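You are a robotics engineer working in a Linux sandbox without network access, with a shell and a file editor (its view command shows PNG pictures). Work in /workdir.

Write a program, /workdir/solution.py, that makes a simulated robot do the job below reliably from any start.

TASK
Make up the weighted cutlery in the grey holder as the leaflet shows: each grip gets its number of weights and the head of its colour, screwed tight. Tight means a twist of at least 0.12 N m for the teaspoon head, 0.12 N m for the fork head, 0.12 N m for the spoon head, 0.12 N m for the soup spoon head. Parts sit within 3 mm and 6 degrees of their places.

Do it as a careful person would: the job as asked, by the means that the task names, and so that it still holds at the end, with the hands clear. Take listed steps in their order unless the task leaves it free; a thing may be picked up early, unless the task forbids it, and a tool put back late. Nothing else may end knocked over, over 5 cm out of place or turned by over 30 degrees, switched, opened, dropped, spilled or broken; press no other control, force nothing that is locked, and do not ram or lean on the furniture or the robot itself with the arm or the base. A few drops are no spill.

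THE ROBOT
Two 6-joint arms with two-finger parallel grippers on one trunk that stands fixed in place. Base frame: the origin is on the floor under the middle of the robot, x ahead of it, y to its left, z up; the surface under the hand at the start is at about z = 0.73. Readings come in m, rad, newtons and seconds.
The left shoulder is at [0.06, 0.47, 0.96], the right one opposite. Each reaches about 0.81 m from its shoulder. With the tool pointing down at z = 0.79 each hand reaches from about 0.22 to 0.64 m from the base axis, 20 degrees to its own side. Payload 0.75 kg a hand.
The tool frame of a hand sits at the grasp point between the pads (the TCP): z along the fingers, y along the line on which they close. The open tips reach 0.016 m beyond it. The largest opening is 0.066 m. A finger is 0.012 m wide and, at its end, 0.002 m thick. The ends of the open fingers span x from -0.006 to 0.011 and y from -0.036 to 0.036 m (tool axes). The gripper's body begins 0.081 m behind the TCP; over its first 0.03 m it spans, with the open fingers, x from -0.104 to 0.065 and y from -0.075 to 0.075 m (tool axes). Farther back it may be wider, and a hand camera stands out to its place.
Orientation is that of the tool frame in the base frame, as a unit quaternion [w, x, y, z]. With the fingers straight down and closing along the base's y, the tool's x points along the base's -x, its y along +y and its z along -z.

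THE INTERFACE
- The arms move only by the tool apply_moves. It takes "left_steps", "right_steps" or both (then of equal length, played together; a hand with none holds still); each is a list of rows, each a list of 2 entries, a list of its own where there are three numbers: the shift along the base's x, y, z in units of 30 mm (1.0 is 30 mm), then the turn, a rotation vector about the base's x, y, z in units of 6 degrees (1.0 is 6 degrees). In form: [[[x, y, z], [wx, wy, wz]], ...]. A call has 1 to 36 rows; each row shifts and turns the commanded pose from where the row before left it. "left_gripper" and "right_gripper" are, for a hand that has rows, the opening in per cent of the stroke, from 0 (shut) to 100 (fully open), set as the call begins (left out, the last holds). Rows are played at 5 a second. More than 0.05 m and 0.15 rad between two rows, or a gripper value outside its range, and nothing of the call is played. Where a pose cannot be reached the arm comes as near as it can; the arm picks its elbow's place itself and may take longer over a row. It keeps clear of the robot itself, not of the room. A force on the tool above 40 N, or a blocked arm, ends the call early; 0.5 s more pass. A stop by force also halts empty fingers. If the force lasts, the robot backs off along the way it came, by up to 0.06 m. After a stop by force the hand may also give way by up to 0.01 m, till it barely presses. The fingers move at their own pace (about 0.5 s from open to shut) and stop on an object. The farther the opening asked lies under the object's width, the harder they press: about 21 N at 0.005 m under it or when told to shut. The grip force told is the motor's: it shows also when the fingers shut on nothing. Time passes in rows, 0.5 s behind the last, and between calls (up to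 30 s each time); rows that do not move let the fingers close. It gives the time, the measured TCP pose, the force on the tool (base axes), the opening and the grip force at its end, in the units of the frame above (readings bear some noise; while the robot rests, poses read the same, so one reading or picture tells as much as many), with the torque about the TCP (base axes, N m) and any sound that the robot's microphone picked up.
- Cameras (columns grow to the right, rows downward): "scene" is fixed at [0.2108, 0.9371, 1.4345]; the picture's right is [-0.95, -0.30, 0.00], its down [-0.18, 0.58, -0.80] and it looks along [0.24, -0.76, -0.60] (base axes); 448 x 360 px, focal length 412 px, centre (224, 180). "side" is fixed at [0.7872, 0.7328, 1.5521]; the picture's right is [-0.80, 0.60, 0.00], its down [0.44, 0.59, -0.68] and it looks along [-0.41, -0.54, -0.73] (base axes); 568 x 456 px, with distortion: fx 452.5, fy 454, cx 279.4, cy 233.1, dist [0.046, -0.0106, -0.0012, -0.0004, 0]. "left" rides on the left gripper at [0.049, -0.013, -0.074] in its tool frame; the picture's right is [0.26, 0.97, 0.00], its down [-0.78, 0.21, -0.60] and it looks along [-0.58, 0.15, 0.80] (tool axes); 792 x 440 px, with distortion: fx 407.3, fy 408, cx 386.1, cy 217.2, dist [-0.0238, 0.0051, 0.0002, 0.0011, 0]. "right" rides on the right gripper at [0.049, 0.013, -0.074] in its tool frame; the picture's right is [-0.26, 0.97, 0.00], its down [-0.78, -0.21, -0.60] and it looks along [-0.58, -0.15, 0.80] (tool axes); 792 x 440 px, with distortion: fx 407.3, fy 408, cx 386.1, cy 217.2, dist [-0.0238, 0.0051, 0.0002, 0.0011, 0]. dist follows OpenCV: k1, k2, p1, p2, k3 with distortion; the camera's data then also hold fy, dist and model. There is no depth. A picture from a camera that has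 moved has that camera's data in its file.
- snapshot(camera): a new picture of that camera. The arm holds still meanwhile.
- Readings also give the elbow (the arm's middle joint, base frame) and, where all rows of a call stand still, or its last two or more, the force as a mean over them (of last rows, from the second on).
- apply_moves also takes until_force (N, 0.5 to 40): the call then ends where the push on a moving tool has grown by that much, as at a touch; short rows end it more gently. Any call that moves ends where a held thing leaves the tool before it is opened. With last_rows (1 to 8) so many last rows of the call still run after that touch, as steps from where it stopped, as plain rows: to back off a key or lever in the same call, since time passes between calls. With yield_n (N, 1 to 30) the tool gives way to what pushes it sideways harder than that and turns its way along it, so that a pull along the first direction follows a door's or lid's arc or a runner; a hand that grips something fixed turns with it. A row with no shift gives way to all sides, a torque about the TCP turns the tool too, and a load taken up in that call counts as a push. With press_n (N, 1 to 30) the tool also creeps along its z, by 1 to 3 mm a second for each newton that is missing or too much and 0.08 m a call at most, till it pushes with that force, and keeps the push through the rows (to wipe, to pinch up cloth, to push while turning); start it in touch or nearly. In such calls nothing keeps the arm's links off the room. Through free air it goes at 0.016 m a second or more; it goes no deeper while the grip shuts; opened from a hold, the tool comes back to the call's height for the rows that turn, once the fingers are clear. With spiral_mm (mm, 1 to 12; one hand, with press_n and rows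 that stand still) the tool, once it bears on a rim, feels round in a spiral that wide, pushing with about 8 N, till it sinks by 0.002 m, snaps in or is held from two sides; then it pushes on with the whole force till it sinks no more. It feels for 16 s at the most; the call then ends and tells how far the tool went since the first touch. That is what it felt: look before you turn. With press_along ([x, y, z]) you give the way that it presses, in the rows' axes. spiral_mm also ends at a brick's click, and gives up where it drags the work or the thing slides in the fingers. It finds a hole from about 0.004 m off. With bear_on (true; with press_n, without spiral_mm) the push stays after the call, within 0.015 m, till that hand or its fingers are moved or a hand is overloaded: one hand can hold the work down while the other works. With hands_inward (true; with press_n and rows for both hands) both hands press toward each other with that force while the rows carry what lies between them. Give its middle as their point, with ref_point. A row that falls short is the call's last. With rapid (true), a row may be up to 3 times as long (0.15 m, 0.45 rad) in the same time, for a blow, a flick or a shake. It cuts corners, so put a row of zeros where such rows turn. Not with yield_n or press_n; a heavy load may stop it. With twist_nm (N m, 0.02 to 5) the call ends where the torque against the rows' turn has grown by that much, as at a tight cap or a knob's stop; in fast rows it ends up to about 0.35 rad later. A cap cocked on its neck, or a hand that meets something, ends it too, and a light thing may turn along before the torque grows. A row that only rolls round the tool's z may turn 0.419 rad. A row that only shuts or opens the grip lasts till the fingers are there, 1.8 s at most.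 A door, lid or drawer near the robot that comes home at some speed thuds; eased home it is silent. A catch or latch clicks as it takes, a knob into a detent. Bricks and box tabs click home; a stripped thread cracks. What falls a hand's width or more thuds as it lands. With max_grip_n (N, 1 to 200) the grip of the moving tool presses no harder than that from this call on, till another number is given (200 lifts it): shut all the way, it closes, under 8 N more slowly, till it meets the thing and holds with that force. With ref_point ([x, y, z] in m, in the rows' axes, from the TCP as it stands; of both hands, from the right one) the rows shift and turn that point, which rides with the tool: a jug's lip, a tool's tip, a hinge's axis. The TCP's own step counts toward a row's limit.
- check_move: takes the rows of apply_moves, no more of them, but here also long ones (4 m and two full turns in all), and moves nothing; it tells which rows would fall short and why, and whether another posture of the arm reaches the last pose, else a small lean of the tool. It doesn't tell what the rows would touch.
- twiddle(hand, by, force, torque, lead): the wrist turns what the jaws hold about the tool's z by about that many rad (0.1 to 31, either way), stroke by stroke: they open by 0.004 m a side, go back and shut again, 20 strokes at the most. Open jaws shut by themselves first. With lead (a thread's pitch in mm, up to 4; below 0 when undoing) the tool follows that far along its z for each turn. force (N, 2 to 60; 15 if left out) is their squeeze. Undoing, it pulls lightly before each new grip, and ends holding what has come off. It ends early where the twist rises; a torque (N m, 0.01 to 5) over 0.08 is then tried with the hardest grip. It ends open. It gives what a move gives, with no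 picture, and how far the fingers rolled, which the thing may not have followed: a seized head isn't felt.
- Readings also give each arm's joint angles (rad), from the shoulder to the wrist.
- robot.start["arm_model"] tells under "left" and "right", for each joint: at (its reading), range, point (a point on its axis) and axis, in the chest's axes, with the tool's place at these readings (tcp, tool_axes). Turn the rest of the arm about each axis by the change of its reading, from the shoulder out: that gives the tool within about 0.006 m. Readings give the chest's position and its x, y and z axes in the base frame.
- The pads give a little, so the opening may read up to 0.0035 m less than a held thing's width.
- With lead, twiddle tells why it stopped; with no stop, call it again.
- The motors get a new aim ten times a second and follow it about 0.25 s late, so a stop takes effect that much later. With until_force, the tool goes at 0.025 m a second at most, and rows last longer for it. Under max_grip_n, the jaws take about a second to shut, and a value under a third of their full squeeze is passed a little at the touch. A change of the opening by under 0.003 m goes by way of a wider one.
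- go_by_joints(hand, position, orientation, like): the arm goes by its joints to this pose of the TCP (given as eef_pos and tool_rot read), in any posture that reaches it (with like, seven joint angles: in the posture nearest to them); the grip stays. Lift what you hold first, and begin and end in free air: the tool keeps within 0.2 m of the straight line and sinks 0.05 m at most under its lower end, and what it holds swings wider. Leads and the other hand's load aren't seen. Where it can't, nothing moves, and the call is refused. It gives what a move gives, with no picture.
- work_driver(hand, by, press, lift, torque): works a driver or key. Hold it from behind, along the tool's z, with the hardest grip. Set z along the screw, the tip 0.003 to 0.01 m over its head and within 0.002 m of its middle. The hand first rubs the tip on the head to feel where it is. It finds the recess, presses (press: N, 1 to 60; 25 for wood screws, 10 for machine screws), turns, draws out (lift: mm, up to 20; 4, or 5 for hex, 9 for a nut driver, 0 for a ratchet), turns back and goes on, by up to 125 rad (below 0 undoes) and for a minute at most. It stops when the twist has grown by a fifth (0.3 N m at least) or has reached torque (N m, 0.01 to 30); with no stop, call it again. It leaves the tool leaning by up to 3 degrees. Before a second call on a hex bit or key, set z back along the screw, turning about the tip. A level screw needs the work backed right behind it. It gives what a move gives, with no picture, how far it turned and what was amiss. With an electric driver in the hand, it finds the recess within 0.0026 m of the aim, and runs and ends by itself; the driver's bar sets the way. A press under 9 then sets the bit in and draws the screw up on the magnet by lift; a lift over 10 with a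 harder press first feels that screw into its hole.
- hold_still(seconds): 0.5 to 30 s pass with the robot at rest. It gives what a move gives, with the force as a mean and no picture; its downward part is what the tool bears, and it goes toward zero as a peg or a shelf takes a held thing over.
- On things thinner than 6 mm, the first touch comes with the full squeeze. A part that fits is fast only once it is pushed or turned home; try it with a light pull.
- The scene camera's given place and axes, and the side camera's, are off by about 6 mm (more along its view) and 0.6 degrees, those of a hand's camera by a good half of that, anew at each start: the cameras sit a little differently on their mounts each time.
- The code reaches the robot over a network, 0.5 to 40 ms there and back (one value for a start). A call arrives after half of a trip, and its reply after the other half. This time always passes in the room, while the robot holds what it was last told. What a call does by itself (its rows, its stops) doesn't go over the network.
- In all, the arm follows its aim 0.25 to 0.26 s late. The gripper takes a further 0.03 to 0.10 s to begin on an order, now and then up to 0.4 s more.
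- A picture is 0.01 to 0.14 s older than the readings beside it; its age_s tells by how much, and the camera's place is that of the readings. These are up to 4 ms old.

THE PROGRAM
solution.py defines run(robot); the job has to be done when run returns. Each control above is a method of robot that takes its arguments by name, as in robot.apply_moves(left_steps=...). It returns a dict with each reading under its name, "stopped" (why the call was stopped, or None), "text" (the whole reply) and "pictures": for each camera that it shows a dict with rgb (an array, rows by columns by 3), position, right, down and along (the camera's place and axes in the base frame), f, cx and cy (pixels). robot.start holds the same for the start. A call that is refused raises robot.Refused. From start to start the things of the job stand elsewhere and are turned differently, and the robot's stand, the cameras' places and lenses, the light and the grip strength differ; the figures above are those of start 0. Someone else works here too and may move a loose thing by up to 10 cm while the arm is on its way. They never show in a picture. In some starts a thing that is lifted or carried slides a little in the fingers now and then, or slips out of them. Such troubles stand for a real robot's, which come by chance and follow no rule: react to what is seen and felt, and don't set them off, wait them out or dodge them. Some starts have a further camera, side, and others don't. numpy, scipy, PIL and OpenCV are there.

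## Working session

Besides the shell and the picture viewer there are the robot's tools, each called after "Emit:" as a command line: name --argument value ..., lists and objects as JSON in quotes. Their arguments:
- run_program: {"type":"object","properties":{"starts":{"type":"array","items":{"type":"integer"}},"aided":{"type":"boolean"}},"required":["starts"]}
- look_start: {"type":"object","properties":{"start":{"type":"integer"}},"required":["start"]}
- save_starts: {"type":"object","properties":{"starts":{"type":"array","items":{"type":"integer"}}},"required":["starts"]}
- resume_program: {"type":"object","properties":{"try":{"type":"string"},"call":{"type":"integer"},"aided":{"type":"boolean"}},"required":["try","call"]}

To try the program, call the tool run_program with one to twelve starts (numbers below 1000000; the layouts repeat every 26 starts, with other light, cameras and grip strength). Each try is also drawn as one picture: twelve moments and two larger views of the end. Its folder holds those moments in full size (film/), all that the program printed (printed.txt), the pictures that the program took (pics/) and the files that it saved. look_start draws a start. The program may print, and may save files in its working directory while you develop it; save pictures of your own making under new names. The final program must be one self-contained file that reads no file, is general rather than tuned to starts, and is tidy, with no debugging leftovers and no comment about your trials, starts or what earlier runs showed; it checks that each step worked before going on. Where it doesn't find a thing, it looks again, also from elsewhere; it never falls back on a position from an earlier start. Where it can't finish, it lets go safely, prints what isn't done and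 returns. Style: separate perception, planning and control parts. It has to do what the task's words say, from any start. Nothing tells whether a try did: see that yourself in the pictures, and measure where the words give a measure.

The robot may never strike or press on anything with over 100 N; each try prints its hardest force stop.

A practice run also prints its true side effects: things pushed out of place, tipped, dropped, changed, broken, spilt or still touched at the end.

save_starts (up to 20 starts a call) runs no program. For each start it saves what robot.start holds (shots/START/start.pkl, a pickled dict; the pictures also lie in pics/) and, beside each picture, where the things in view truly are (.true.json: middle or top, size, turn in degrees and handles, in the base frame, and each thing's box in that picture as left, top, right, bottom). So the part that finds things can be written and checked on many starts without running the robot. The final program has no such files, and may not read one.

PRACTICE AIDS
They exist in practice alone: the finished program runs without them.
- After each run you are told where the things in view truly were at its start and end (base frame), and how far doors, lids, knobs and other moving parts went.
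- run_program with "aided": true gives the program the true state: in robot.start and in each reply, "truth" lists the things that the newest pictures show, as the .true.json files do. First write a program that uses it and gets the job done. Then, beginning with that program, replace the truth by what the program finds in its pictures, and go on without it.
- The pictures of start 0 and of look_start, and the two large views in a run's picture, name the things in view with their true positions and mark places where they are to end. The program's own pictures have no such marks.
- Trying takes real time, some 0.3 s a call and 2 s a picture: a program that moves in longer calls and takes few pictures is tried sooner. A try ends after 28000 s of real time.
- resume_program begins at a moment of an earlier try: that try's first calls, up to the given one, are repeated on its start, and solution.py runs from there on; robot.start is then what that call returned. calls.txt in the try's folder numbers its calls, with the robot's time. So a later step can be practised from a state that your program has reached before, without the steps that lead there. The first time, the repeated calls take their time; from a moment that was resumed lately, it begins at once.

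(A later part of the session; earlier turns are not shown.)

```bash
cd /workdir && cat src/a_common.py src/e_planning.py
```

```text
"""Makes up the weighted cutlery: grips into the holder, weights into the grips, heads screwed on.

Parts of this file: geometry, kinematics, perception, planning, control, and the job itself.
Lengths are in m, angles in rad, and a pose is a 4 x 4 matrix. A part's own frame has its origin
in the middle of its foot and z along its length.
"""
import functools
import itertools
from collections import deque, namedtuple

import cv2
import numpy as np
import scipy.sparse as sparse
from scipy.sparse.linalg import spsolve
from scipy.spatial import ConvexHull
from scipy.spatial.transform import Rotation

MM = 0.001
DEG = np.pi / 180
HANDS = ("left", "right")
EX, EY, EZ = np.eye(3)
TABLE_Z = 0.73
TABLE_AREA = np.array([[0.20, -0.58], [0.86, 0.68]])

# What the leaflet asks for, in the order of its steps and of the holder's sockets.
RECIPE = {"yellow": 1, "green": 2, "blue": 3, "red": 4}

# Sizes of the parts.
GRIP_SIDE, GRIP_LENGTH = 28 * MM, 108 * MM
WEIGHT_RADIUS, WEIGHT_LENGTH = 7.75 * MM, 20 * MM
STUB_RADIUS, STUB_LENGTH = 7.5 * MM, 14.2 * MM
THREAD_PITCH, THREAD_LENGTH, HEAD_SEAT = 2 * MM, 6 * MM, 95 * MM
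COLLAR_RADIUS, COLLAR_TOP = 13.7 * MM, 29.8 * MM
HEAD_LENGTH = {"yellow": 103 * MM, "green": 123 * MM, "blue": 119 * MM, "red": 115 * MM}
BOWL_RADIUS = {"yellow": 13 * MM, "green": 13 * MM, "blue": 19 * MM, "red": 23 * MM}
SOCKET_PITCH, SOCKET_SIDE, SOCKET_RIM, PLATE_TOP = 66 * MM, 40.8 * MM, 39.3 * MM, 8 * MM
RACK_SIZE = np.array([46.5, 233.6, 22]) * MM
LEAFLET_SIZE, LEAFLET_LEAN = (0.42, 0.30), 30 * DEG


# ======================================================================================
# Geometry
# ======================================================================================

def rotation(vector):
    """Rotation matrices from rotation vectors of any leading shape."""
    vector = np.asarray(vector, float)
    return Rotation.from_rotvec(vector.reshape(-1, 3)).as_matrix().reshape(vector.shape + (3,))


def rotation_vector(matrix):
    return Rotation.from_matrix(matrix.reshape(-1, 3, 3)).as_rotvec().reshape(matrix.shape[:-1])


def about(axis, angle):
    return rotation(np.multiply.outer(angle, axis))


def transposed(matrix):
    return np.swapaxes(matrix, -1, -2)


def times(matrix, vector):
    return np.einsum("...ij,...j->...i", matrix, vector)


def unit(vector):
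    return vector / np.maximum(np.linalg.norm(vector, axis=-1, keepdims=True), 1e-12)


def wrapped(angle, period=2 * np.pi):
    return (angle + period / 2) % period - period / 2


def pose(turn=np.eye(3), place=(0.0, 0.0, 0.0)):
    place = np.asarray(place, float)
    out = np.zeros(np.broadcast_shapes(turn.shape[:-2], place.shape[:-1]) + (4, 4))
    out[..., :3, :3], out[..., :3, 3], out[..., 3, 3] = turn, place, 1.0
    return out


def inverse(frame):
    turn = transposed(frame[..., :3, :3])
    return pose(turn, -times(turn, frame[..., :3, 3]))


def carried(frame, points):
    """Points of a frame, expressed in the frame's parent."""
    return points @ transposed(frame[..., :3, :3]) + (
        frame[..., :3, 3] if np.ndim(points) == 1 else frame[..., None, :3, 3])


def shifted(frame, offset):
    return pose(frame[..., :3, :3], frame[..., :3, 3] + offset)


def nudged(frame, twist):
    """The frame turned about its own origin by twist[:3] and shifted by twist[3:]."""
    return pose(rotation(twist[..., :3]) @ frame[..., :3, :3], frame[..., :3, 3] + twist[..., 3:])


def difference(frame, base):
    """The twist that nudges base onto frame."""
    turn = rotation_vector(frame[..., :3, :3] @ transposed(base[..., :3, :3]))
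    return np.concatenate([turn, frame[..., :3, 3] - base[..., :3, 3]], -1)


def turned_about(frame, point, turn):
    return pose(turn @ frame[..., :3, :3], point + times(turn, frame[..., :3, 3] - point))


def aligning(source, target):
    """The smallest rotation that takes one unit vector onto another."""
    cross = np.cross(source, target)
    return rotation(unit(cross) * np.arctan2(np.linalg.norm(cross), source @ target))


def heading(vector):
    return np.arctan2(vector[..., 1], vector[..., 0])


def cross_matrix(vector):
    return np.cross(np.eye(3), vector[..., None, :])


def grid(*axes):
    return np.stack(np.meshgrid(*axes, indexing="ij"), -1).reshape(-1, len(axes))


def box(low, high):
    return grid(*zip(low, high)).astype(float)


def lathe(profile, sides=24):
    """Corners of a body of revolution about z with the given (radius, z) profile."""
    angles = np.arange(sides) * 2 * np.pi / sides
    return np.concatenate([np.c_[r * np.cos(angles), r * np.sin(angles), np.full(sides, z)]
                           for r, z in profile])


def rounded_box(low, high, radius):
    ball = lathe([(np.cos(a), np.sin(a)) for a in np.linspace(-np.pi / 2, np.pi / 2, 7)], 12)
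    corners = box(np.add(low, radius), np.subtract(high, radius))
    points = (corners[:, None] + radius * ball).reshape(-1, 3)
    return points[ConvexHull(points).vertices]


def faces(corners):
    """The planes (n, c) of a convex body, n . x + c <= 0 inside, padded to twelve."""
    planes = np.unique(np.round(ConvexHull(corners).equations, 6), axis=0)
    return np.resize(planes, (12, 4))


# ======================================================================================
# Planning: clearances, routes and viewpoints
# ======================================================================================

OPEN = 66 * MM
PLATFORM_FRONT, PLATFORM_TOP = 0.19, 0.84
HAND_BOXES = np.array([[[-25, -77, -102], [25, 77, -69]], [[24, 2, -97], [63, 25, -71]],
                       [[-117, -30, -140], [-20, 30, -96]], [[-40, -40, -245], [40, 40, -100]]]) * MM
BODY_MARGIN, TIP_GIVE, FOREARM_RADIUS = 4 * MM, 2.5 * MM, 45 * MM
HEADROOM = TABLE_Z + 0.135


def skin(corners, spacing):
    """Points on the faces of the box around some corners."""
    low, high = corners.min(0), corners.max(0)
    points = grid(*[np.linspace(a, b, int(np.ceil((b - a) / spacing)) + 1) for a, b in zip(low, high)])
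    return points[np.any((points == low) | (points == high), 1)]


def head_profiles(colour):
    """(radius, z) profiles of the room that a head's stub, collar, stem and bowl take up as it turns."""
    top, wide = HEAD_LENGTH[colour], BOWL_RADIUS[colour]
    neck = 58 * MM
    bowl = [(max(wide * np.sin(a) ** 0.7, 4 * MM), neck + (top - neck) * (1 - np.cos(a)) / 2)
            for a in np.linspace(0, 3.14, 9)]
    if colour == "green":
        bowl = [(5 * MM, neck)] + [(wide, z) for z in np.linspace(neck + 16 * MM, top, 7)]
    return ([(STUB_RADIUS, z) for z in np.linspace(0, STUB_LENGTH, 3)],
            [(COLLAR_RADIUS, z) for z in np.linspace(STUB_LENGTH, COLLAR_TOP, 3)],
            [(5 * MM, z) for z in np.linspace(COLLAR_TOP, neck, 5)], bowl)


@functools.cache
def bulk(kind, colour):
    """A thing as clouds of surface points, one for each convex part."""
    if kind == "head":
        return [lathe(profile, 14) for profile in head_profiles(colour)]
    if kind == "weight":
        return [lathe([(WEIGHT_RADIUS, z) for z in np.linspace(0, WEIGHT_LENGTH, 4)], 10)]
    shape = make_shape(kind, colour)
    return [skin(corners, 7.5 * MM) for corners, tint in shape.pieces if kind != "holder" or tint == DARK]


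def surface(thing):
    return carried(thing.pose, np.concatenate(bulk(thing.kind, thing.colour)))


def bounding_planes(corners):
    """Twelve planes around a cloud of points that is roughly round about z."""
    normals = np.r_[lathe([(1, 0)], 8), [EZ, -EZ, EZ, -EZ]]
    return np.c_[normals, -(corners @ normals.T).max(0)]


class Figure:
    """A hand at an opening, with what it holds, as convex solids in the tool frame.

    Behind the fingers come the rail, the camera, a bracket and the wrist.
    """

    def __init__(self, arm, width, load=None, held_at=None, margin=BODY_MARGIN):
        self.arm = arm
        pieces = finger_bodies(width) + [box(*ends) * [1, np.sign(arm.mount[1, 3]), 1] for ends in HAND_BOXES]
        solids = [faces(corners) for corners in pieces]
        margins = [0, 0, 0, 0] + [margin] * len(HAND_BOXES)
        self.corners = np.concatenate(pieces)
        self.margins = np.repeat([-TIP_GIVE] * 2 + margins[2:], 8)
        for cloud in bulk(load.kind, load.colour) if load else []:
            solids.append(planes_in(held_at, bounding_planes(cloud)))
            margins.append(0)
            self.corners = np.r_[self.corners, carried(held_at, cloud)]
        self.margins = np.r_[self.margins, np.zeros(len(self.corners) - len(self.margins))]
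        self.solids = np.array(solids) - np.multiply.outer(margins, [0, 0, 0, 1])[:, None]


@functools.cache
def bare_hand(arm, width, margin=BODY_MARGIN):
    return Figure(arm, width, margin=margin)


class Room:
    """What there is to keep clear of."""

    def __init__(self, clouds):
        self.clouds = clouds
        self.points = np.concatenate([np.zeros((0, 3)), *clouds.values()])

    @classmethod
    def of(cls, world):
        clouds = {thing: surface(thing) for thing in world.things}
        if world.leaflet is not None:
            corner, sides = world.leaflet[0], world.leaflet[[1, 2]] - world.leaflet[0]
            clouds["leaflet"] = corner + grid(np.linspace(0, 1, 32), np.linspace(0, 1, 22)) @ sides
        return cls(clouds)

    def without(self, *things):
        return Room({key: cloud for key, cloud in self.clouds.items() if key not in things})

    def along_with(self, *things):
        return Room({**self.clouds, **{thing: surface(thing) for thing in things}})

    def forearm_clearance(self, arm, joints):
        elbows, wrists = np.moveaxis(arm.chain(joints)[0][:, 2:4], 1, 0)
        offsets = self.points[self.points[:, 2] > wrists[:, 2].min() - 2 * FOREARM_RADIUS][::3] - wrists[:, None]
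        along = np.einsum("npc,nc->np", offsets, unit(elbows - wrists))
        squares = np.sum(offsets ** 2, 2) - np.clip(along, 0, arm.forearm) * along
        return np.sqrt(np.maximum(squares.min(1, initial=1.0), 0)) - FOREARM_RADIUS

    def clearance(self, figure, joints):
        """For each posture, the least distance from the figure and the forearm to anything, up to 30 mm."""
        if len(joints) == 0:
            return np.zeros(0)
        arm = figure.arm
        tools = arm.true_pose(joints)
        corners = carried(tools, figure.corners)
        x, y, z = np.moveaxis(corners, -1, 0)
        fixed = np.minimum(np.minimum(z - TABLE_Z, np.maximum(x - PLATFORM_FRONT, z - PLATFORM_TOP)),
                           np.maximum(TABLE_AREA[1, 1] + 0.03 - y, z - 1.0))
        least = np.minimum(np.minimum((fixed - figure.margins).min(1), self.forearm_clearance(arm, joints)), 0.03)
        planes = figure.solids.transpose(1, 0, 2).reshape(-1, 4).astype(np.float32)
        low, high = corners.min(1) - 0.03, corners.max(1) + 0.03
        points = self.points[np.all((self.points > low.min(0)) & (self.points < high.max(0)), 1)]
        own_low, own_high = figure.corners.min(0), figure.corners.max(0)
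        for k, back in enumerate(inverse(tools)):
            if least[k] > 0:
                local, margin = carried(back, points), least[k] + BODY_MARGIN
                local = local[np.all((local > own_low - margin) & (local < own_high + margin), 1)]
                depths = (planes[:, :3] @ local.T.astype(np.float32) + planes[:, 3:]).reshape(12, -1)
                least[k] = depths.max(0).min(initial=least[k])
        return least


def line(start, end, step=0.01):
    """Tool poses along the straight way from one pose to another, both included."""
    twist = difference(end, start)
    count = int(max(np.linalg.norm(twist[3:]) / step, np.linalg.norm(twist[:3]) / (5 * step))) + 2
    return nudged(start, np.outer(np.linspace(0, 1, count), twist))


def arc(tool, pivot, angle):
    """Tool poses along a turn about the vertical through a point."""
    return turned_about(tool, pivot, about(EZ, np.linspace(0, angle, 12)))


def joint_line(start, end):
    return np.linspace(start, end, int(np.abs(end - start).max() / 0.04) + 2)


def route(arm, room, figures, start, goal, wanted=0.02):
    """A way between two postures that keeps well clear, as legs of joint angles: up, across and down.

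    The first figure holds on the way up, the second after it. A long way leads above the tallest parts
    if it can. Near its ends a way may be as tight as they are. Failing that, the least tight way is given.
    """
    def spare_along(path, rising):
        return np.r_[room.clearance(figures[0], path[rising]), room.clearance(figures[1], path[~rising])]

    ends = arm.true_pose(np.array([start, goal]))
    at_ends = spare_along(np.array([start, goal]), np.array([True, False])) - 1 * MM
    levels = ends[:, 2, 3].min() + np.arange(0, 0.33, 0.025)
    if np.linalg.norm(ends[0, :2, 3] - ends[1, :2, 3]) > 0.08:
        hanging = (ends[:, 2, 3] - carried(ends, figures[1].corners)[..., 2].min(1)).max()
        levels = np.r_[levels[levels >= HEADROOM + hanging], levels[levels < HEADROOM + hanging][::-1]]
    best, least_lack = None, 30.0
    inward, backward = unit((arm.shoulder - ends[:, :3, 3]) * [1, 1, 0]), -ends[:, :3, 2] * [1, 1, 0]
    for level, slants in itertools.product(levels, (0.0 * inward, 0.5 * inward, backward)):
        legs = []
        for joints, end, slant in zip((start, goal), ends, slants):
            rise = max(level - end[2, 3], 0.0)
            leg = arm.joints_for(line(end, shifted(end, rise * (EZ + slant)))) if rise else joints[None]
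            legs.append(np.r_[joints[None], leg[1:]])
        if any(len(leg) > 1 and arm.slack(leg[1:]).min() < min(arm.slack(leg[0]), 0) - 0.05 for leg in legs):
            continue
        legs = [legs[0], joint_line(legs[0][-1], legs[1][-1]), legs[1][::-1]]
        path = np.concatenate(legs)
        apart = np.linalg.norm(difference(arm.true_pose(path)[:, None], ends) * [0.1, 0.1, 0.1, 1, 1, 1], axis=-1)
        needed = np.minimum((at_ends + 0.2 * np.maximum(apart - 0.025, 0)).min(1), wanted)
        lack = 0.0
        for k in (2, 0, 1, 3):
            spare = spare_along(path[k::4], np.arange(k, len(path), 4) < len(legs[0]))
            lack = np.max((needed[k::4] - spare) / np.maximum(spare - 1.5 * MM, 1e-9), initial=lack)
            if lack >= least_lack:
                break
        if lack < least_lack:
            best, least_lack = legs, lack
        if least_lack < 0.15:
            break
    return best


def parking(arm):
    """A posture that keeps the hand high and out of the other arm's way."""
    return arm.joints_for(pose(tool_turn(0.0, 0.0), arm.shoulder + [0.24, 0.03 * np.sign(arm.shoulder[1]), 0.09]))


class Lookout:
    """Chooses high viewpoints for an arm's camera that show what has been seen least."""

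    def __init__(self, arm):
        self.arm = arm
        side = np.sign(arm.shoulder[1])
        choices = grid(np.arange(0.24, 0.6, 0.08), side * np.arange(-0.04, 0.6, 0.09), [1.0, 1.07],
                       np.array([-100, -50, 0, 50, 100]) * DEG, np.array([-25, -5, 15]) * DEG)
< truncated lines 356-440 >
...our] / MM
    return grasps(top - 20, 8, (0.6, wide + 2), wide + 14, range(30, 76, 4))


def holds_body(thing, grasp):
    """Whether a grasp is on the coloured body, which the camera then sees, and not on a head's bowl."""
    return grasp.height < 2 * thing.shape.middle[2]


def azimuths(kind, step=10):
    return np.arange(0, 360, 90 if kind == "grip" else step) * DEG


def backed(tool, distance=STAND_OFF):
    return shifted(tool, -distance * tool[..., :3, 2])


def merits(arm, stages, least_slack=0.04):
    """How good each of several candidates is; minus infinity where it can't be done.

    A stage is (room, figure, tool poses, least clearance), with one pose for each candidate.
    """
    joints = np.array([arm.joints_for(tools) for _, _, tools, _ in stages])
    slack = arm.slack(joints).min(0)
    fit = (slack > least_slack) & (np.abs(joints - joints[0]).max((0, 2)) < 1.1)
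    spare = np.full(len(slack), 10 * MM)
    for (room, figure, _, least), postures in zip(stages, joints):
        spare[fit] = np.minimum(spare[fit], room.clearance(figure, postures[fit]) - least)
        fit &= spare > 0
    twist = np.nan_to_num(np.abs(joints[0][:, [3, 5]])) @ [0.25, 0.12]
    return np.where(fit, np.sqrt(np.maximum(spare, 0) / (10 * MM)) + np.minimum(slack / 0.3, 1) - twist, -np.inf)


class Place:
    """Where a part is to go: a pose on an anchor, how deep in an opening, and the turn it gets there."""

    def __init__(self, anchor, offset, depth=0.0, turn=0.0):
        self.anchor, self.offset, self.depth, self.turn = anchor, offset, depth, turn
        self.standing = offset[2, 2] > 0.8
        self.hover = depth + (16 if self.standing else 30) * MM

    @classmethod
    def socket(cls, holder, colour):
        return cls(holder, pose(place=socket_place(colour)), SOCKET_RIM - PLATE_TOP)

    @classmethod
    def bore(cls, grip, kind):
        depth, turn = (6 * MM, 0.0) if kind == "weight" else (GRIP_LENGTH - HEAD_SEAT - THREAD_LENGTH, FIRST_TURN)
        return cls(grip, pose(place=EZ * (GRIP_LENGTH - depth)), depth, turn)

    @property
    def pose(self):
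        return self.anchor.pose @ self.offset if self.anchor else self.offset

    def choices(self, arm, room, thing, grasp, held):
        """Tool poses that put a held part here, and their merits."""
        spins, nearly = (azimuths(thing.kind), 5 * MM) if self.standing else (np.zeros(1), 18 * MM)
        tools, turned = (self.pose @ pose(about(EZ, spins - turn)) @ inverse(held) for turn in (0.0, self.turn))
        hand, laden = bare_hand(arm, grasp.opening), Figure(arm, grasp.widths[1] - 1.5 * MM, thing, held)
        stages = [(room, hand, turned, 0.5 * MM), (room, hand, backed(turned, RETREAT), 3 * MM),
                  (room, laden, shifted(tools, EZ * self.hover), 3 * MM),
                  (room.without(self.anchor), laden, shifted(tools, EZ * nearly), 3 * MM)]
        return tools, merits(arm, stages)


def squared(frame, grasp, tool):
    """The pose that a part has once the pads have shut on it; if they come askew, they turn it."""
    skew = wrapped(heading(tool[:3, 1]) - heading(frame[:3, 2]), np.pi / 2) if grasp.roll else 0.0
    return turned_about(frame, carried(frame, EZ * grasp.height), about(EZ, skew))


def possible_picks(arms, room, thing, caution=0.0, far=False):
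    """For each arm and grasp the best way to take a part; the room includes the part.

    A far grasp is approached from above, and may go closer to things and to the joints' ends.
    """
    choices = usual_grasps if not far else far_grasps if thing.upright else lying_grasps
    step, margin, slack = (3, 1 * MM, 0.005) if far else (10, BODY_MARGIN, 0.04)
    rest = room.without(thing)
    for (rank, grasp), arm, frame in itertools.product(enumerate(choices(thing)), arms, thing.frames()):
        hand, tools = bare_hand(arm, grasp.opening, margin), frame @ tool_on_part(grasp, azimuths(thing.kind, step))
        tools = tools[(np.abs(tools[:, 2, 1]) < 0.6) & (tools[:, 2, 2] < 0)]
        if len(tools) == 0:
            continue
        ways_out = STAND_OFF * (np.tile(EZ, (len(tools), 1)) if far else -tools[:, :3, 2])
        scores = merits(arm, [(room, hand, tools, 1.5 * MM + caution),
                              (room, hand, shifted(tools, ways_out / 2), 2 * MM + caution),
                              (room, hand, shifted(tools, ways_out), 4 * MM),
                              (rest, hand, shifted(tools, EZ * LIFT), 2 * MM)], slack)
        best = scores.argmax()
        if np.isfinite(scores[best]):
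            held = inverse(tools[best]) @ squared(frame, grasp, tools[best])
            yield Pick(thing, arm, grasp, tools[best], ways_out[best], held,
                       scores[best] - (askew(grasp.roll) if far else 0.1 * rank))


def vantage(room, pick):
    """A tool pose near the start of a pick's approach from which the camera has the part's coloured body in view."""
    thing, arm, grasp = pick.thing, pick.arm, pick.grasp
    height = grasp.height if holds_body(thing, grasp) else COLLAR_TOP - 8 * MM
    tilts, backs, drops = grid(np.arange(0, 50, 10) * DEG, STAND_OFF * np.arange(1, 4, 0.5), [0, 0.02, 0.04]).T
    aimed = shifted(pick.tool, (height - grasp.height) * thing.pose[:3, 2]) @ pose(about(EY, tilts))
    tools = aimed @ pose(place=np.outer(drops, EX) - np.outer(backs, EZ))
    _, down, along = carried(inverse(tools @ arm.camera_mount()), carried(thing.pose, EZ * height)).T
    clear = np.isfinite(merits(arm, [(room, bare_hand(arm, grasp.opening), tools, 4 * MM)]))
    return tools[np.argmin(backs + drops + 0.1 * tilts + (down < -0.38 * along) + 2 * ~clear)]


def best_pick(picks, room, place):
    """Of the picks of one part, the one that serves best for a place, or None."""
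    best, best_score = None, -np.inf
    for pick in picks:
        if best_score > pick.score + 1.8:
            break
        score = pick.score + place.choices(pick.arm, room.without(pick.thing), pick.thing, pick.grasp, pick.held)[1].max()
        if score > best_score:
            best, best_score = pick, score
    return best


def free_places(room, thing):
    """Places on the table, in reach of both arms, where a part could rest for a while; best first.

    A lying part may also be laid down again, turned another way.
    """
    spots = grid(np.arange(0.27, 0.46, 0.02), np.arange(-0.40, 0.50, 0.02), [TABLE_Z])
    gaps = np.array([np.linalg.norm(room.points[::2, :2] - spot[:2], axis=1).min(initial=1.0) for spot in spots])
    scores = (np.minimum(np.minimum(gaps, spots[:, 0] - PLATFORM_FRONT - 0.04), 0.08)
              - 0.12 * np.linalg.norm(spots[:, :2] - [0.35, 0.0], axis=1))
    chosen = []
    for spot in spots[[k for k in np.argsort(-scores) if gaps[k] > 0.035]]:
        if len(chosen) < 20 and all(np.linalg.norm(spot - other) > 0.05 for other in chosen):
            chosen.append(spot)
    yaws = np.array([0, 30, 60] if thing.kind == "grip" else [0]) * DEG
    frames = [pose(about(EZ, yaw), spot) for spot in chosen for yaw in yaws]
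    for spot, yaw in itertools.product([] if thing.upright else chosen, np.arange(2, 10) * 45 * DEG):
        turned = turned_about(thing.pose, thing.middle, about(EZ, yaw - heading(thing.pose[:3, 2])))
        frames.append(shifted(turned, (spot - thing.middle) * [1, 1, 0]))
    return [Place(None, frame) for frame in frames]


class Mover:
    """Plans the next move, a pick and its target, in the world as it is known."""

    ORDER = ("grip", "weight", "head")

    def __init__(self, world):
        self.arms, self.room = list(world.arms.values()), Room.of(world)
        self.loose = [thing for kind in self.ORDER for thing in world.loose(kind)]
        self.grips = {colour: Thing("grip", colour, Place.socket(world.holder, colour).pose) for colour in RECIPE}

    def picks(self, room, thing, caution=0.0, far=False):
        return sorted(possible_picks(self.arms, room, thing, caution, far), key=lambda pick: -pick.score)

    def can_take(self, room, thing, caution=0.0):
        return any(possible_picks(self.arms, room, thing, caution))

    def can_fetch(self, room, thing):
        return self.can_take(room, thing) or any(possible_picks(self.arms, room, thing, far=True))

    def can_put(self, room, thing, place):
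        standing = Thing(thing.kind, thing.colour, pose())
        merit = (place.choices(arm, room, standing, grasp, inverse(tool_on_part(grasp, 0.0)))[1].max()
                 for grasp in usual_grasps(standing) for arm in self.arms)
        return any(map(np.isfinite, merit))

    def when_due(self, room, thing):
        """A room as it will be when a part's turn comes: earlier parts used up, the holder filled."""
        earlier = self.ORDER[:self.ORDER.index(thing.kind)]
        others = [grip for grip in self.grips.values() if grip.colour != thing.colour]
        filling = {"grip": others, "weight": others, "head": [*self.grips.values(), *map(head_on, others)]}
        return room.without(*[t for t in self.loose if t.kind in earlier]).along_with(*filling[thing.kind])

    def can_stand_up(self, room, thing):
        standing = pose(about(EZ, heading(thing.pose[:3, 2])), [*thing.middle[:2], TABLE_Z])
        return best_pick(self.picks(room, thing, 1 * MM), room, Place(None, standing)) is not None

    def aside(self, thing, suits):
        """A move to a free place where the part suits a purpose and can be taken again, or None.

        For a part that can't be stood up as it lies, it will do to lay it down so that it can.
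        """
        stands = thing.upright
        for far in (False, True):
            picks = self.picks(self.room, thing, far=far)[:10]
            for stop in free_places(self.room, thing) if picks else []:
                pick = best_pick(picks, self.room, stop)
                if pick:
                    stands |= stop.standing
                    there = Thing(thing.kind, thing.colour, stop.pose)
                    after = self.room.without(thing).along_with(there)
                    if self.can_take(self.when_due(after, there), there, 2 * MM) and (
                            suits(after, there) or not stands and self.can_stand_up(after, there)):
                        return pick, stop
        return None

    def hindrances(self, spot, works, spared):
        """The fewest loose parts around a spot that have to go for works(room) to hold, nearest first."""
        distances = {t: np.linalg.norm((t.middle - spot)[:2]) for t in self.loose if t not in spared}
        gone = sorted((t for t in distances if distances[t] < 0.25), key=distances.get)
        if not works(self.room.without(*gone)):
            return []
        for thing in gone[::-1]:
            rest = [t for t in gone if t is not thing]
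            gone = rest if works(self.room.without(*rest)) else gone
        return gone

    def make_way(self, spot, works, spared, depth=2):
        """A move that takes away a hindrance, or else a part that keeps one from being taken, or None."""
        for _ in range(3):
            blockers = self.hindrances(spot, works, spared)
            moves = itertools.chain(
                (self.aside(t, lambda after, _: works(after.without(*blockers))) for t in blockers),
                (self.set_free(t, spared, depth - 1) for t in blockers if depth))
            move = next(filter(None, moves), None)
            if move or not blockers:
                return move
            spared = spared + blockers[:1]
        return None

    def set_free(self, thing, spared=(), depth=2):
        return self.make_way(thing.middle, lambda room: self.can_fetch(room, thing), [*spared, thing], depth)

    def towards(self, errands):
        """The next move for one of some (part, place) pairs, or None.

        If no part can go to its place at once, one is set down on the way, or room is made for it.
        """
        options = []
        for thing, place in errands:
            picks = self.picks(self.room, thing)
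            pick = best_pick(picks, self.room, place)
            if pick:
                return pick, place
            options.append((thing, place, picks))
        for thing, place, picks in sorted(options, key=lambda option: not option[2]):
            if not self.can_put(self.room.without(thing), thing, place):
                move = self.make_way(place.pose[:3, 3], lambda room: self.can_put(room.without(thing), thing, place), [thing])
            else:
                move = self.aside(thing, lambda after, there: best_pick(self.picks(after, there, 1 * MM), after, place))
                move = move or self.set_free(thing)
            if move:
                return move
        return None

    def walled_in(self):
        """The parts that could hardly be taken any more once the holder has filled up."""
        bare = self.room.without(*self.loose)
        return [thing for thing in self.loose
                if not self.can_take(self.when_due(bare, thing).along_with(thing), thing, 1.5 * MM)]

    def clearing(self, parts):
        """The next move that gets one of some parts out into the open, or None."""
        moves = itertools.chain((self.aside(thing, lambda *_: True) for thing in parts), map(self.set_free, parts))
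        return next(filter(None, moves), None)


def plan_strokes(arms, room, grip):
    """The arm, grasp and widest range of azimuths for turning a grip's head; the room is without that head."""
    head = head_on(grip)
    room, best, widest = room.along_with(head), None, 15 * DEG
    angles = np.arange(180, -180, -5) * DEG
    for grasp, arm in itertools.product(grasps(27.5, 8, WIDTHS["head"], 41, collar_leans(head)), arms):
        hand, tools = bare_hand(arm, grasp.opening), head.pose @ tool_on_part(grasp, angles)
        joints = arm.joints_for(tools)
        fit = (arm.slack(joints) > 0.12) & (np.abs(joints - np.roll(joints, 1, 0)).max(1) < 0.25)
        fit[fit] = room.clearance(hand, joints[fit]) > 3 * MM
        for good, run in itertools.groupby(range(len(angles)), lambda k: fit[k]):
            run = list(run)
            excess = max(len(run) - 29, 0) // 2
            first, last = angles[run[excess]], angles[run[-1 - excess]]
            if good and first - last > widest + 6 * DEG:
                entry = backed(head.pose @ tool_on_part(grasp, np.array([(first + last) / 2])))
                if np.isfinite(merits(arm, [(room, hand, entry, 4 * MM)])[0]):
                    best, widest = Strokes(arm, grasp, first, last), first - last
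    return best


def head_order(arms, room, grips):
    """The order of the heads in which the finished ones hinder the turning of the others least."""
    @functools.cache
    def effort(grip, before):
        strokes = plan_strokes(arms, room.along_with(*map(head_on, before)), grip)
        return 1 / (strokes.first - strokes.last) if strokes else 100.0

    return min(itertools.permutations(grips),
               key=lambda order: sum(effort(grip, frozenset(order[:k])) for k, grip in enumerate(order)))
```

```bash
cd /workdir && sed -n 200,292p src/e_planning.py
```

```text
        side = np.sign(arm.shoulder[1])
        choices = grid(np.arange(0.24, 0.6, 0.08), side * np.arange(-0.04, 0.6, 0.09), [1.0, 1.07],
                       np.array([-100, -50, 0, 50, 100]) * DEG, np.array([-25, -5, 15]) * DEG)
        azimuth = heading(choices[:, :2] - arm.shoulder[:2]) + choices[:, 3]
        joints = arm.joints_for(pose(tool_turn(azimuth, choices[:, 4]), choices[:, :3]))
        self.postures = joints[arm.slack(joints) > 0.15]
        self.used = deque(maxlen=8)

    def shown(self, sample, points, joints):
        """How well each posture would show each point, judged with the fingers of a sample view."""
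        cameras = self.arm.true_pose(joints) @ self.arm.camera_mount()
        places = carried(inverse(cameras), points)
        pixels = sample.project(places)
        free = sample.sample(sample.free_of_fingers(), pixels, cv2.INTER_NEAREST)
        distance = np.linalg.norm(places, axis=-1)
        steep = (cameras[:, None, 2, 3] - points[:, 2]) / distance
        return free * sample.contains(pixels, 15) * (places[..., 2] > 0) * np.minimum(0.42 * steep / distance, 1)

    def choose(self, room, sample, points, need):
        """The next posture, and how well it shows each point."""
        shown = self.shown(sample, points, self.postures)
        novelty = np.min([np.full(len(self.postures), 1.5)]
                         + [np.linalg.norm((self.postures - used) * [2, 1, 1, 1, 1, 0.5], axis=1)
                            for used in self.used], 0)
        for k in np.argsort(-(shown @ need) * novelty ** 0.5):
            if room.clearance(bare_hand(self.arm, OPEN), self.postures[k][None])[0] > 0.025:
                self.used.append(self.postures[k])
                return self.postures[k], shown[k]


# ======================================================================================
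# Planning: grasps and transfers
# ======================================================================================

Grasp = namedtuple("Grasp", "height depth widths opening lean roll", defaults=[0.0])
Pick = namedtuple("Pick", "thing arm grasp tool way_out held score")
Strokes = namedtuple("Strokes", "arm grasp first last")
STAND_OFF, RETREAT, LIFT, FIRST_TURN = 45 * MM, 35 * MM, 25 * MM, 30 * DEG
WIDTHS = {"grip": (24.5, 29.5), "weight": (12, 17), "head": (23.5, 29)}
CLEAR_OF_BOWL = {"yellow": 33, "green": 38, "blue": 42, "red": 45}


def tool_on_part(grasp, azimuth):
    """The tool's pose in a part's frame: the pads, at the grasp's depth, cross the axis at its height."""
    turn = tool_turn(azimuth, grasp.lean) @ about(EZ, grasp.roll)
    return pose(turn, EZ * grasp.height - turn @ np.array([PAD_X, 0, grasp.depth]))


def grasps(height, depth, widths, opening, leans):
    """Grasps from sizes in mm and leans in degrees. The widths bound what the shut fingers may read."""
    return [Grasp(height * MM, depth * MM, np.multiply(widths, MM), opening * MM, lean * DEG) for lean in leans]


def collar_leans(head, leans=(50, 46, 55, 42, 60, 38, 65, 34)):
    return [lean for lean in leans if lean >= CLEAR_OF_BOWL[head.colour]]


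def usual_grasps(thing):
    """Ways to hold a part firmly enough to fit it, the most natural first."""
    if thing.upright:
        height, depth = {"grip": (92, 2), "weight": (14.5, 10), "head": (26, 8)}[thing.kind]
        leans = collar_leans(thing) if thing.kind == "head" else [10, 0, 20, 30, -10, 38, -20, 45, -30, 52]
    else:
        height, depth = {"grip": (75, 7), "weight": (13, 11), "head": (24, 7)}[thing.kind]
        leans = [50, 55, 60, 45, 70, 80, -40, -50]
    return grasps(height, depth, WIDTHS[thing.kind], 2 * HALF_WIDTH[thing.kind] / MM + 18, leans)


def lying_grasps(thing):
    """Ways to fetch a part that lies badly: anywhere along it, from any side, and askew if need be."""
    spots = {"grip": [(75, 28), (33, 28), (96, 28), (12, 28)], "weight": [(10, 18)], "head": [(22, 27), (45, 6)]}
    rolls = [0, 20, -20, 35, -35] + [90, 70, -70, 55, -55] * (thing.kind == "weight")
    return [grasp._replace(roll=roll * DEG)
            for roll, (height, width) in itertools.product(rolls, spots[thing.kind])
            for grasp in grasps(height, 11, (width / 5, 1.5 * width + 3), width + 17 + 14 * askew(roll * DEG),
                                [*range(-130, -35, 10), *range(40, 135, 10)])]


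def askew(roll):
    return abs(np.sin(2 * roll))


def far_grasps(thing):
    """Ways to fetch a standing part that is hard to get at: by its very top."""
    if thing.kind != "head":
        height, depth, opening = {"grip": (98, 8, 44), "weight": (18.5, 12, 27)}[thing.kind]
        return grasps(height, depth, WIDTHS[thing.kind], opening, range(22, 66, 2))
    top, wide = HEAD_LENGTH[thing.colour] / MM, 2 * BOWL_RADIUS[thing.colour] / MM
    return grasps(top - 20, 8, (0.6, wide + 2), wide + 14, range(30, 76, 4))


def holds_body(thing, grasp):
    """Whether a grasp is on the coloured body, which the camera then sees, and not on a head's bowl."""
```

```bash
cd /workdir && cat src/g_job.py
```

```text
# ======================================================================================
# The job: moving about and looking
# ======================================================================================

class Workshop:
    """The two hands, and what they know of the table."""

    def __init__(self, robot):
        self.arms = [Arm(name, robot.start) for name in HANDS]
        self.hands = {arm: Hand(robot, arm) for arm in self.arms}
        self.world = World({arm.hand: arm for arm in self.arms})
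        self.lookouts = {arm: Lookout(arm) for arm in self.arms}
        self.samples = {arm: View(arm, robot.start, robot.start["pictures"][arm.hand]) for arm in self.arms}

    @property
    def room(self):
        return Room.of(self.world)

    def travel(self, hand, goal, opening=None):
        """Goes to a posture by a clear way; the fingers take their new opening once the hand has risen."""
        figures = [Figure(hand.arm, width, hand.load, hand.held) for width in (hand.width, opening or hand.width)]
        legs = route(hand.arm, self.room, figures, hand.joints, goal) if np.isfinite(goal).all() else None
        if legs is None:
            raise Setback("there is no clear way")
        rests = (0, 0, 2) if len(legs[2]) > 1 else (0, 2, 0)
        for leg, rest, order in zip(legs, rests, (None, opening, None)):
            if len(leg) > 1 and not hand.follow(leg, 0.8 if hand.load else 1.0, rest, opening=order):
                raise Setback("the arm was stopped on its way", hand.tool[:3, 3])

    def park(self, hand):
        if np.abs(hand.joints - parking(hand.arm)).max() > 0.2:
            self.travel(hand, parking(hand.arm))

    def take(self, arm):
        """Parks the other hand and gives that of this arm."""
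        for hand in self.hands.values():
            if hand.arm is not arm:
                self.park(hand)
        return self.hands[arm]

    def look_over(self, arm, points, count, fading=0.35):
        """Pictures from above that together show the points best."""
        hand, need, views = self.take(arm), np.ones(len(points)), []
        for _ in range(count):
            posture, shown = self.lookouts[arm].choose(self.room, self.samples[arm], points, need)
            need *= fading ** shown
            self.travel(hand, posture, OPEN)
            views.append(hand.look())
        return views

    def half_table(self, arm):
        table = grid(*[np.arange(low + 0.05, high - 0.05, 0.03) for low, high in TABLE_AREA.T], [TABLE_Z])
        return table[table[:, 1] * np.sign(arm.shoulder[1]) > -0.12]

    def survey(self):
        """Calibrates both arms and their cameras, and finds the things."""
        world, views = self.world, []
        for arm in self.arms:
            views += self.look_over(arm, self.half_table(arm), 6)
            fit_mount(arm, views[-6:])
        world.place_cameras(views)
        world.calibrate(views)
        for arm in self.arms[::-1]:
            points = surface(world.holder)[::12] if world.holder else self.half_table(arm)
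            views += self.look_over(arm, points, 2, 1.0)
        if not world.calibrate(views):
            raise Setback("the holder is not to be seen")
        world.leaflet = find_leaflet(views)
        world.take_stock(views)

    def take_in(self, views):
        seen, _ = self.world.update(views)
        for grip in self.world.loose("grip"):
            if not grip.end_known:
                self.world.find_bore(grip, views)
        return seen

    def look_around(self, spot, radius=0.12):
        """Looks at a part of the table anew; gives the known things that were seen."""
        points = grid(*[np.linspace(-radius, radius, 7) + middle for middle in spot[:2]], [TABLE_Z])
        arm = min(self.arms, key=lambda arm: np.linalg.norm(arm.shoulder - spot))
        return self.take_in(self.look_over(arm, points, 3, 0.6))

    def look_everywhere(self):
        self.take_in([view for arm in self.arms for view in self.look_over(arm, self.half_table(arm), 5)])


# ======================================================================================
# The job: handling a part
# ======================================================================================

TWIST, FIRST_DIP = 0.15, 8 * MM


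class Handler(Workshop):
    """The steps of taking a part and putting it somewhere. Each checks itself and raises a Setback."""

    lost = None

    def pick_up(self, pick):
        """Takes a part and lifts it a little; gives the hand."""
        thing, grasp, world = pick.thing, pick.grasp, self.world
        hand, planned = self.take(pick.arm), inverse(thing.pose) @ pick.tool
        viewpoint = vantage(self.room, pick)
        self.travel(hand, pick.arm.joints_for(viewpoint), grasp.opening)
        view = hand.look()
        found = world.measure(view, thing)
        if found is None:
            world.replace(thing, None)
            raise Setback(f"the {thing} is not where it was", thing.middle)
        _, new = world.update([view])
        if found is not thing or new:
            raise Setback(f"things have shifted by the {thing}")
        tool = view.local(thing.pose) @ planned
        if not np.allclose(viewpoint, shifted(pick.tool, pick.way_out)):
            self.travel(hand, pick.arm.joints_for(shifted(tool, pick.way_out)))
        hand.straight(shifted(tool, EZ * 3 * MM))
        note("arrive", difference(hand.tool, tool) * U)
        hand.home_in(tool, 1.3 * MM)
        held = inverse(hand.tool) @ tool @ pick.held
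        held[1, 3] -= carried(held, EZ * grasp.height)[1]
        hand.shut()
        note("pick", thing, difference(hand.tool, tool) * U, "width", hand.width)
        if not hand.grips(grasp):
            hand.open(grasp.opening)
            hand.straight(shifted(hand.tool, pick.way_out))
            raise Setback(f"the {thing} was not gripped", thing.middle)
        world.replace(thing, None)
        hand.load, hand.grasp, hand.held = thing, grasp, held
        hand.straight(shifted(hand.tool, EZ * LIFT), rest=2)
        self.check_hold(hand)
        return hand

    def check_hold(self, hand):
        """Looks how the part sits in the fingers; gives the view."""
        if not hand.laden:
            raise Setback(f"the {hand.load} has slipped", hand.tool[:3, 3])
        view = hand.look()
        seen = self.world.held_pose(view, hand.load, hand.held) if holds_body(hand.load, hand.grasp) else None
        note("held", None if seen is None else difference(seen, hand.held) * U)
        hand.held = hand.held if seen is None else seen
        return view

    def aim(self, hand, place):
        """Brings the held part over its place and looks; gives the pose that the part is to have."""
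        thing, world = hand.load, self.world
        for _ in range(3):
            tools, scores = place.choices(hand.arm, self.room, thing, hand.grasp, hand.held)
            if not np.isfinite(scores.max()):
                raise Setback(f"the {thing} can't be brought to its place as it is held")
            goal, before = tools[scores.argmax()], hand.held
            self.travel(hand, hand.arm.joints_for(shifted(goal, EZ * place.hover)))
            view = self.check_hold(hand)
            carried_part = [Thing(thing.kind, thing.colour, hand.tool @ hand.held)]
            world.update([view], carried_part)
            target = place.pose
            if place.anchor and place.anchor.kind == "grip":
                seen = world.present_pose(view, place.anchor, freedom(1.2, 2, 1, 0.3), carried_part)
                note("anchor", None if seen is None else difference(seen @ place.offset, target) * U, view.jitter * U)
                target = target if seen is None else shifted(target, difference(seen @ place.offset, target)[3:])
            if np.linalg.norm(difference(hand.held, before) * [0.1, 0.1, 0.1, 1, 1, 1]) < 7 * MM:
                spin = heading((inverse(place.pose) @ goal @ before)[:3, 0])
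                return view.local(target @ pose(about(EZ, spin)))
        raise Setback(f"the {thing} keeps sliding in the fingers")

    def lower(self, hand, target, depth):
        """Lines the held part up just over an opening and lowers it; says whether it went all the way.

        A part that rests on the rim is not pushed, since it would swivel between the pads.
        """
        goal, foot = target @ inverse(hand.held), hand.held[:3, 3]
        protruding = carried(goal, np.concatenate(finger_bodies(hand.width)))[:, 2].min() - target[2, 3]
        mouth, inside = target[:3, 3] + EZ * depth, min(depth, np.clip(protruding - 1.5 * MM, 2.5 * MM, FIRST_DIP))
        hand.straight(shifted(goal, EZ * (depth + 7 * MM)))
        note("arrive", difference(hand.tool, goal) * U)
        miss = hand.line_up(foot, mouth, 0.7 * MM if depth else 3 * MM)
        short = hand.dip(foot, mouth[2] - inside, 1 * MM, tries=1)
        if depth and short > inside - 0.5 * MM:
            note("RIM", miss / MM, short / MM, inside / MM, (carried(hand.tool, foot) - mouth) / MM)
            return False
        short = hand.dip(foot, mouth[2] - inside, 1 * MM, tries=2)
        note("in", miss / MM, short / MM, inside / MM, (carried(hand.tool, foot) - mouth) / MM, difference(hand.tool, goal)[:3] / DEG, hand.reading[hand.name + "_force"])
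        if depth > FIRST_DIP and short < 3.5 * MM:
            hand.straight(goal, pace=0.25)
            short = hand.dip(foot, target[2, 3], 1 * MM)
            note("down", difference(hand.tool, goal) * U, hand.reading[hand.name + "_force"])
        return short < 3.5 * MM or not depth

    def let_go(self, hand, place):
        """Starts the thread if there is one, opens the fingers and backs away; gives the part's pose."""
        if place.turn:
            hand.trace(arc(shifted(hand.tool, -EZ * 4 * MM), carried(hand.tool, hand.held[:3, 3]), -place.turn), 0.5)
        if not hand.laden:
            raise Setback(f"the {hand.load} has slipped", hand.tool[:3, 3])
        left_at, hand.load = hand.tool @ hand.held, None
        hand.open(hand.grasp.opening)
        note("open", hand.reading["text"].split("heard")[1:])
        hand.trace(line(hand.tool, backed(hand.tool, RETREAT), 0.005), 0.5, 2)
        return left_at

    def put_down(self, hand, place):
        """Leaves the held part at a place; gives the pose at which it was left.

        Distance is what the camera tells least well, so a part that catches on a rim is tried nearer and farther.
        """
        for farther in np.array([0, -1.5, 1.5, 0]) * MM:
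            target = self.aim(hand, place)
            sight = unit((target - hand.tool @ hand.arm.camera_mount())[:3, 3] * [1, 1, 0])
            if self.lower(hand, shifted(target, farther * sight), place.depth):
                return self.let_go(hand, place)
            hand.straight(shifted(hand.tool, EZ * (place.depth + 8 * MM)))
        raise Setback(f"the {hand.load} does not go in")

    def confirm(self, hand, thing):
        """Makes sure that a part that has been let go is where it should be."""
        world = self.world
        world.things.append(thing)
        seen = thing in world.update([hand.look()])[0] or thing in self.look_around(thing.middle, 0.05)
        off = difference(thing.pose, thing.guess)
        note("confirm", thing, seen, off * U)
        if not seen or thing.seated and (np.linalg.norm(off[:2]) > 5 * DEG or np.linalg.norm(off[3:]) > 5 * MM):
            world.replace(thing, None)
            raise Setback(f"the {thing} is not where it was left", thing.middle)

    def set_aside(self, hand, place, drop=0.0):
        """Leaves the held part on the table, letting go of it that far above."""
        thing = hand.load
        left_at = self.put_down(hand, Place(None, shifted(place.pose, EZ * drop)))
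        resting = nudged(place.pose, difference(left_at, place.pose) * [0, 0, 1, 1, 1, 0])
        part = Thing(thing.kind, thing.colour, resting)
        part.end_known = thing.end_known
        self.confirm(hand, part)

    def free_hands(self):
        """Sets down what a hand still holds, from a little higher if need be, and notes where a part was lost."""
        for hand in self.hands.values():
            thing = hand.load
            if hand.laden:
                for drop, place in itertools.product((0, 4 * MM, 10 * MM), free_places(self.room, thing)):
                    raised = Place(None, shifted(place.pose, EZ * drop))
                    if np.isfinite(raised.choices(hand.arm, self.room, thing, hand.grasp, hand.held)[1].max()):
                        return self.set_aside(hand, place, drop)
                raise Setback(f"there is no place for the {thing}")
            if thing:
                hand.load, self.lost = None, Thing(thing.kind, thing.colour, hand.tool @ hand.held)

    def recover(self, setback):
        """After a setback: frees the hands and looks at the places where things may have changed."""
        spots = []
        for _ in range(4):
            note("SETBACK", setback, setback.near)
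            spots += [] if setback.near is None else [setback.near]
            try:
                self.free_hands()
                while spots:
                    self.look_around(spots.pop())
                return
            except Setback as further:
                setback = further
        raise setback

    def turn_home(self, hand, strokes, head, gap):
        """Turns a head stroke by stroke from the gap that it has; says whether it came up tight."""
        def tool(azimuth):
            return shifted(head @ tool_on_part(strokes.grasp, azimuth), -EZ * min(sunk, gap))

        sunk, stops, span = 0.0, 0, strokes.first - strokes.last
        middle = azimuth = (strokes.first + strokes.last) / 2
        hand.straight(tool(middle), rest=0)
        while stops < 2 and sunk < gap + 1.5 * THREAD_PITCH:
            hand.trace(shifted(tool(np.linspace(azimuth, strokes.first, 30)), EZ * 2 * MM), 1.0, 2)
            hand.home_in(tool(strokes.first), 2.5 * MM)
            hand.shut()
            before = hand.tool
            note("  shut", hand.width, difference(hand.tool, tool(strokes.first)) * U)
            if not hand.grips(strokes.grasp):
                hand.open(strokes.grasp.opening)
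                hand.straight(backed(hand.tool))
                raise Setback("the collar was not gripped", head[:3, 3])
            done = hand.trace(tool(np.linspace(strokes.first, strokes.last, 30)), 0.8, 1, twist_nm=TWIST)
            turn = -difference(hand.tool, before)[2]
            r = hand.reading
            note("  stroke", round(turn / DEG), "of", round(span / DEG), "sunk", sunk / MM, difference(hand.tool, tool(strokes.first - turn)) * U, r[hand.name + "_force"], r[hand.name + "_torque"], r["text"].split("heard")[1:])
            stops = 0 if done else stops + 1 if turn < 35 * DEG else 1
            sunk += THREAD_PITCH * turn / (2 * np.pi)
            azimuth = strokes.first - turn
            hand.open(strokes.grasp.opening)
        hand.trace(tool(np.linspace(azimuth, middle, 30)), 1.0, 0)
        hand.straight(backed(tool(middle)), rest=2)
        return stops == 2

    def screw(self, grip, head):
        """Screws a head that stands on its grip home; says whether it is tight.

        It is, if the gap is closed and the twist has stopped the hand, or the pads have slid round it.
        """
        world, tight = self.world, False
        strokes = plan_strokes(self.arms, self.room.without(head), grip)
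        if strokes is None:
            raise Setback(f"there is no room to turn the {head}")
        note("strokes", strokes.arm.hand, strokes.grasp.lean / DEG, strokes.first / DEG, strokes.last / DEG)
        hand = self.take(strokes.arm)
        entry = backed(head_on(grip, THREAD_LENGTH).pose @ tool_on_part(strokes.grasp, (strokes.first + strokes.last) / 2))
        self.travel(hand, hand.arm.joints_for(entry), strokes.grasp.opening)
        for rounds_left in (3, 2, 1, 0):
            view = hand.look()
            world.replace(head, None)
            world.update([view], [head])
            head, gap = world.head_gap(view, grip)
            world.things.append(head)
            note("gap", None if gap is None else gap / MM, tight)
            if gap is None:
                raise Setback(f"the {head} can't be made out")
            closed = gap < 2.2 * MM
            if tight and closed or not rounds_left:
                return tight and closed
            tight = self.turn_home(hand, strokes, view.local(head.pose), max(gap, 0.0)) or closed
```

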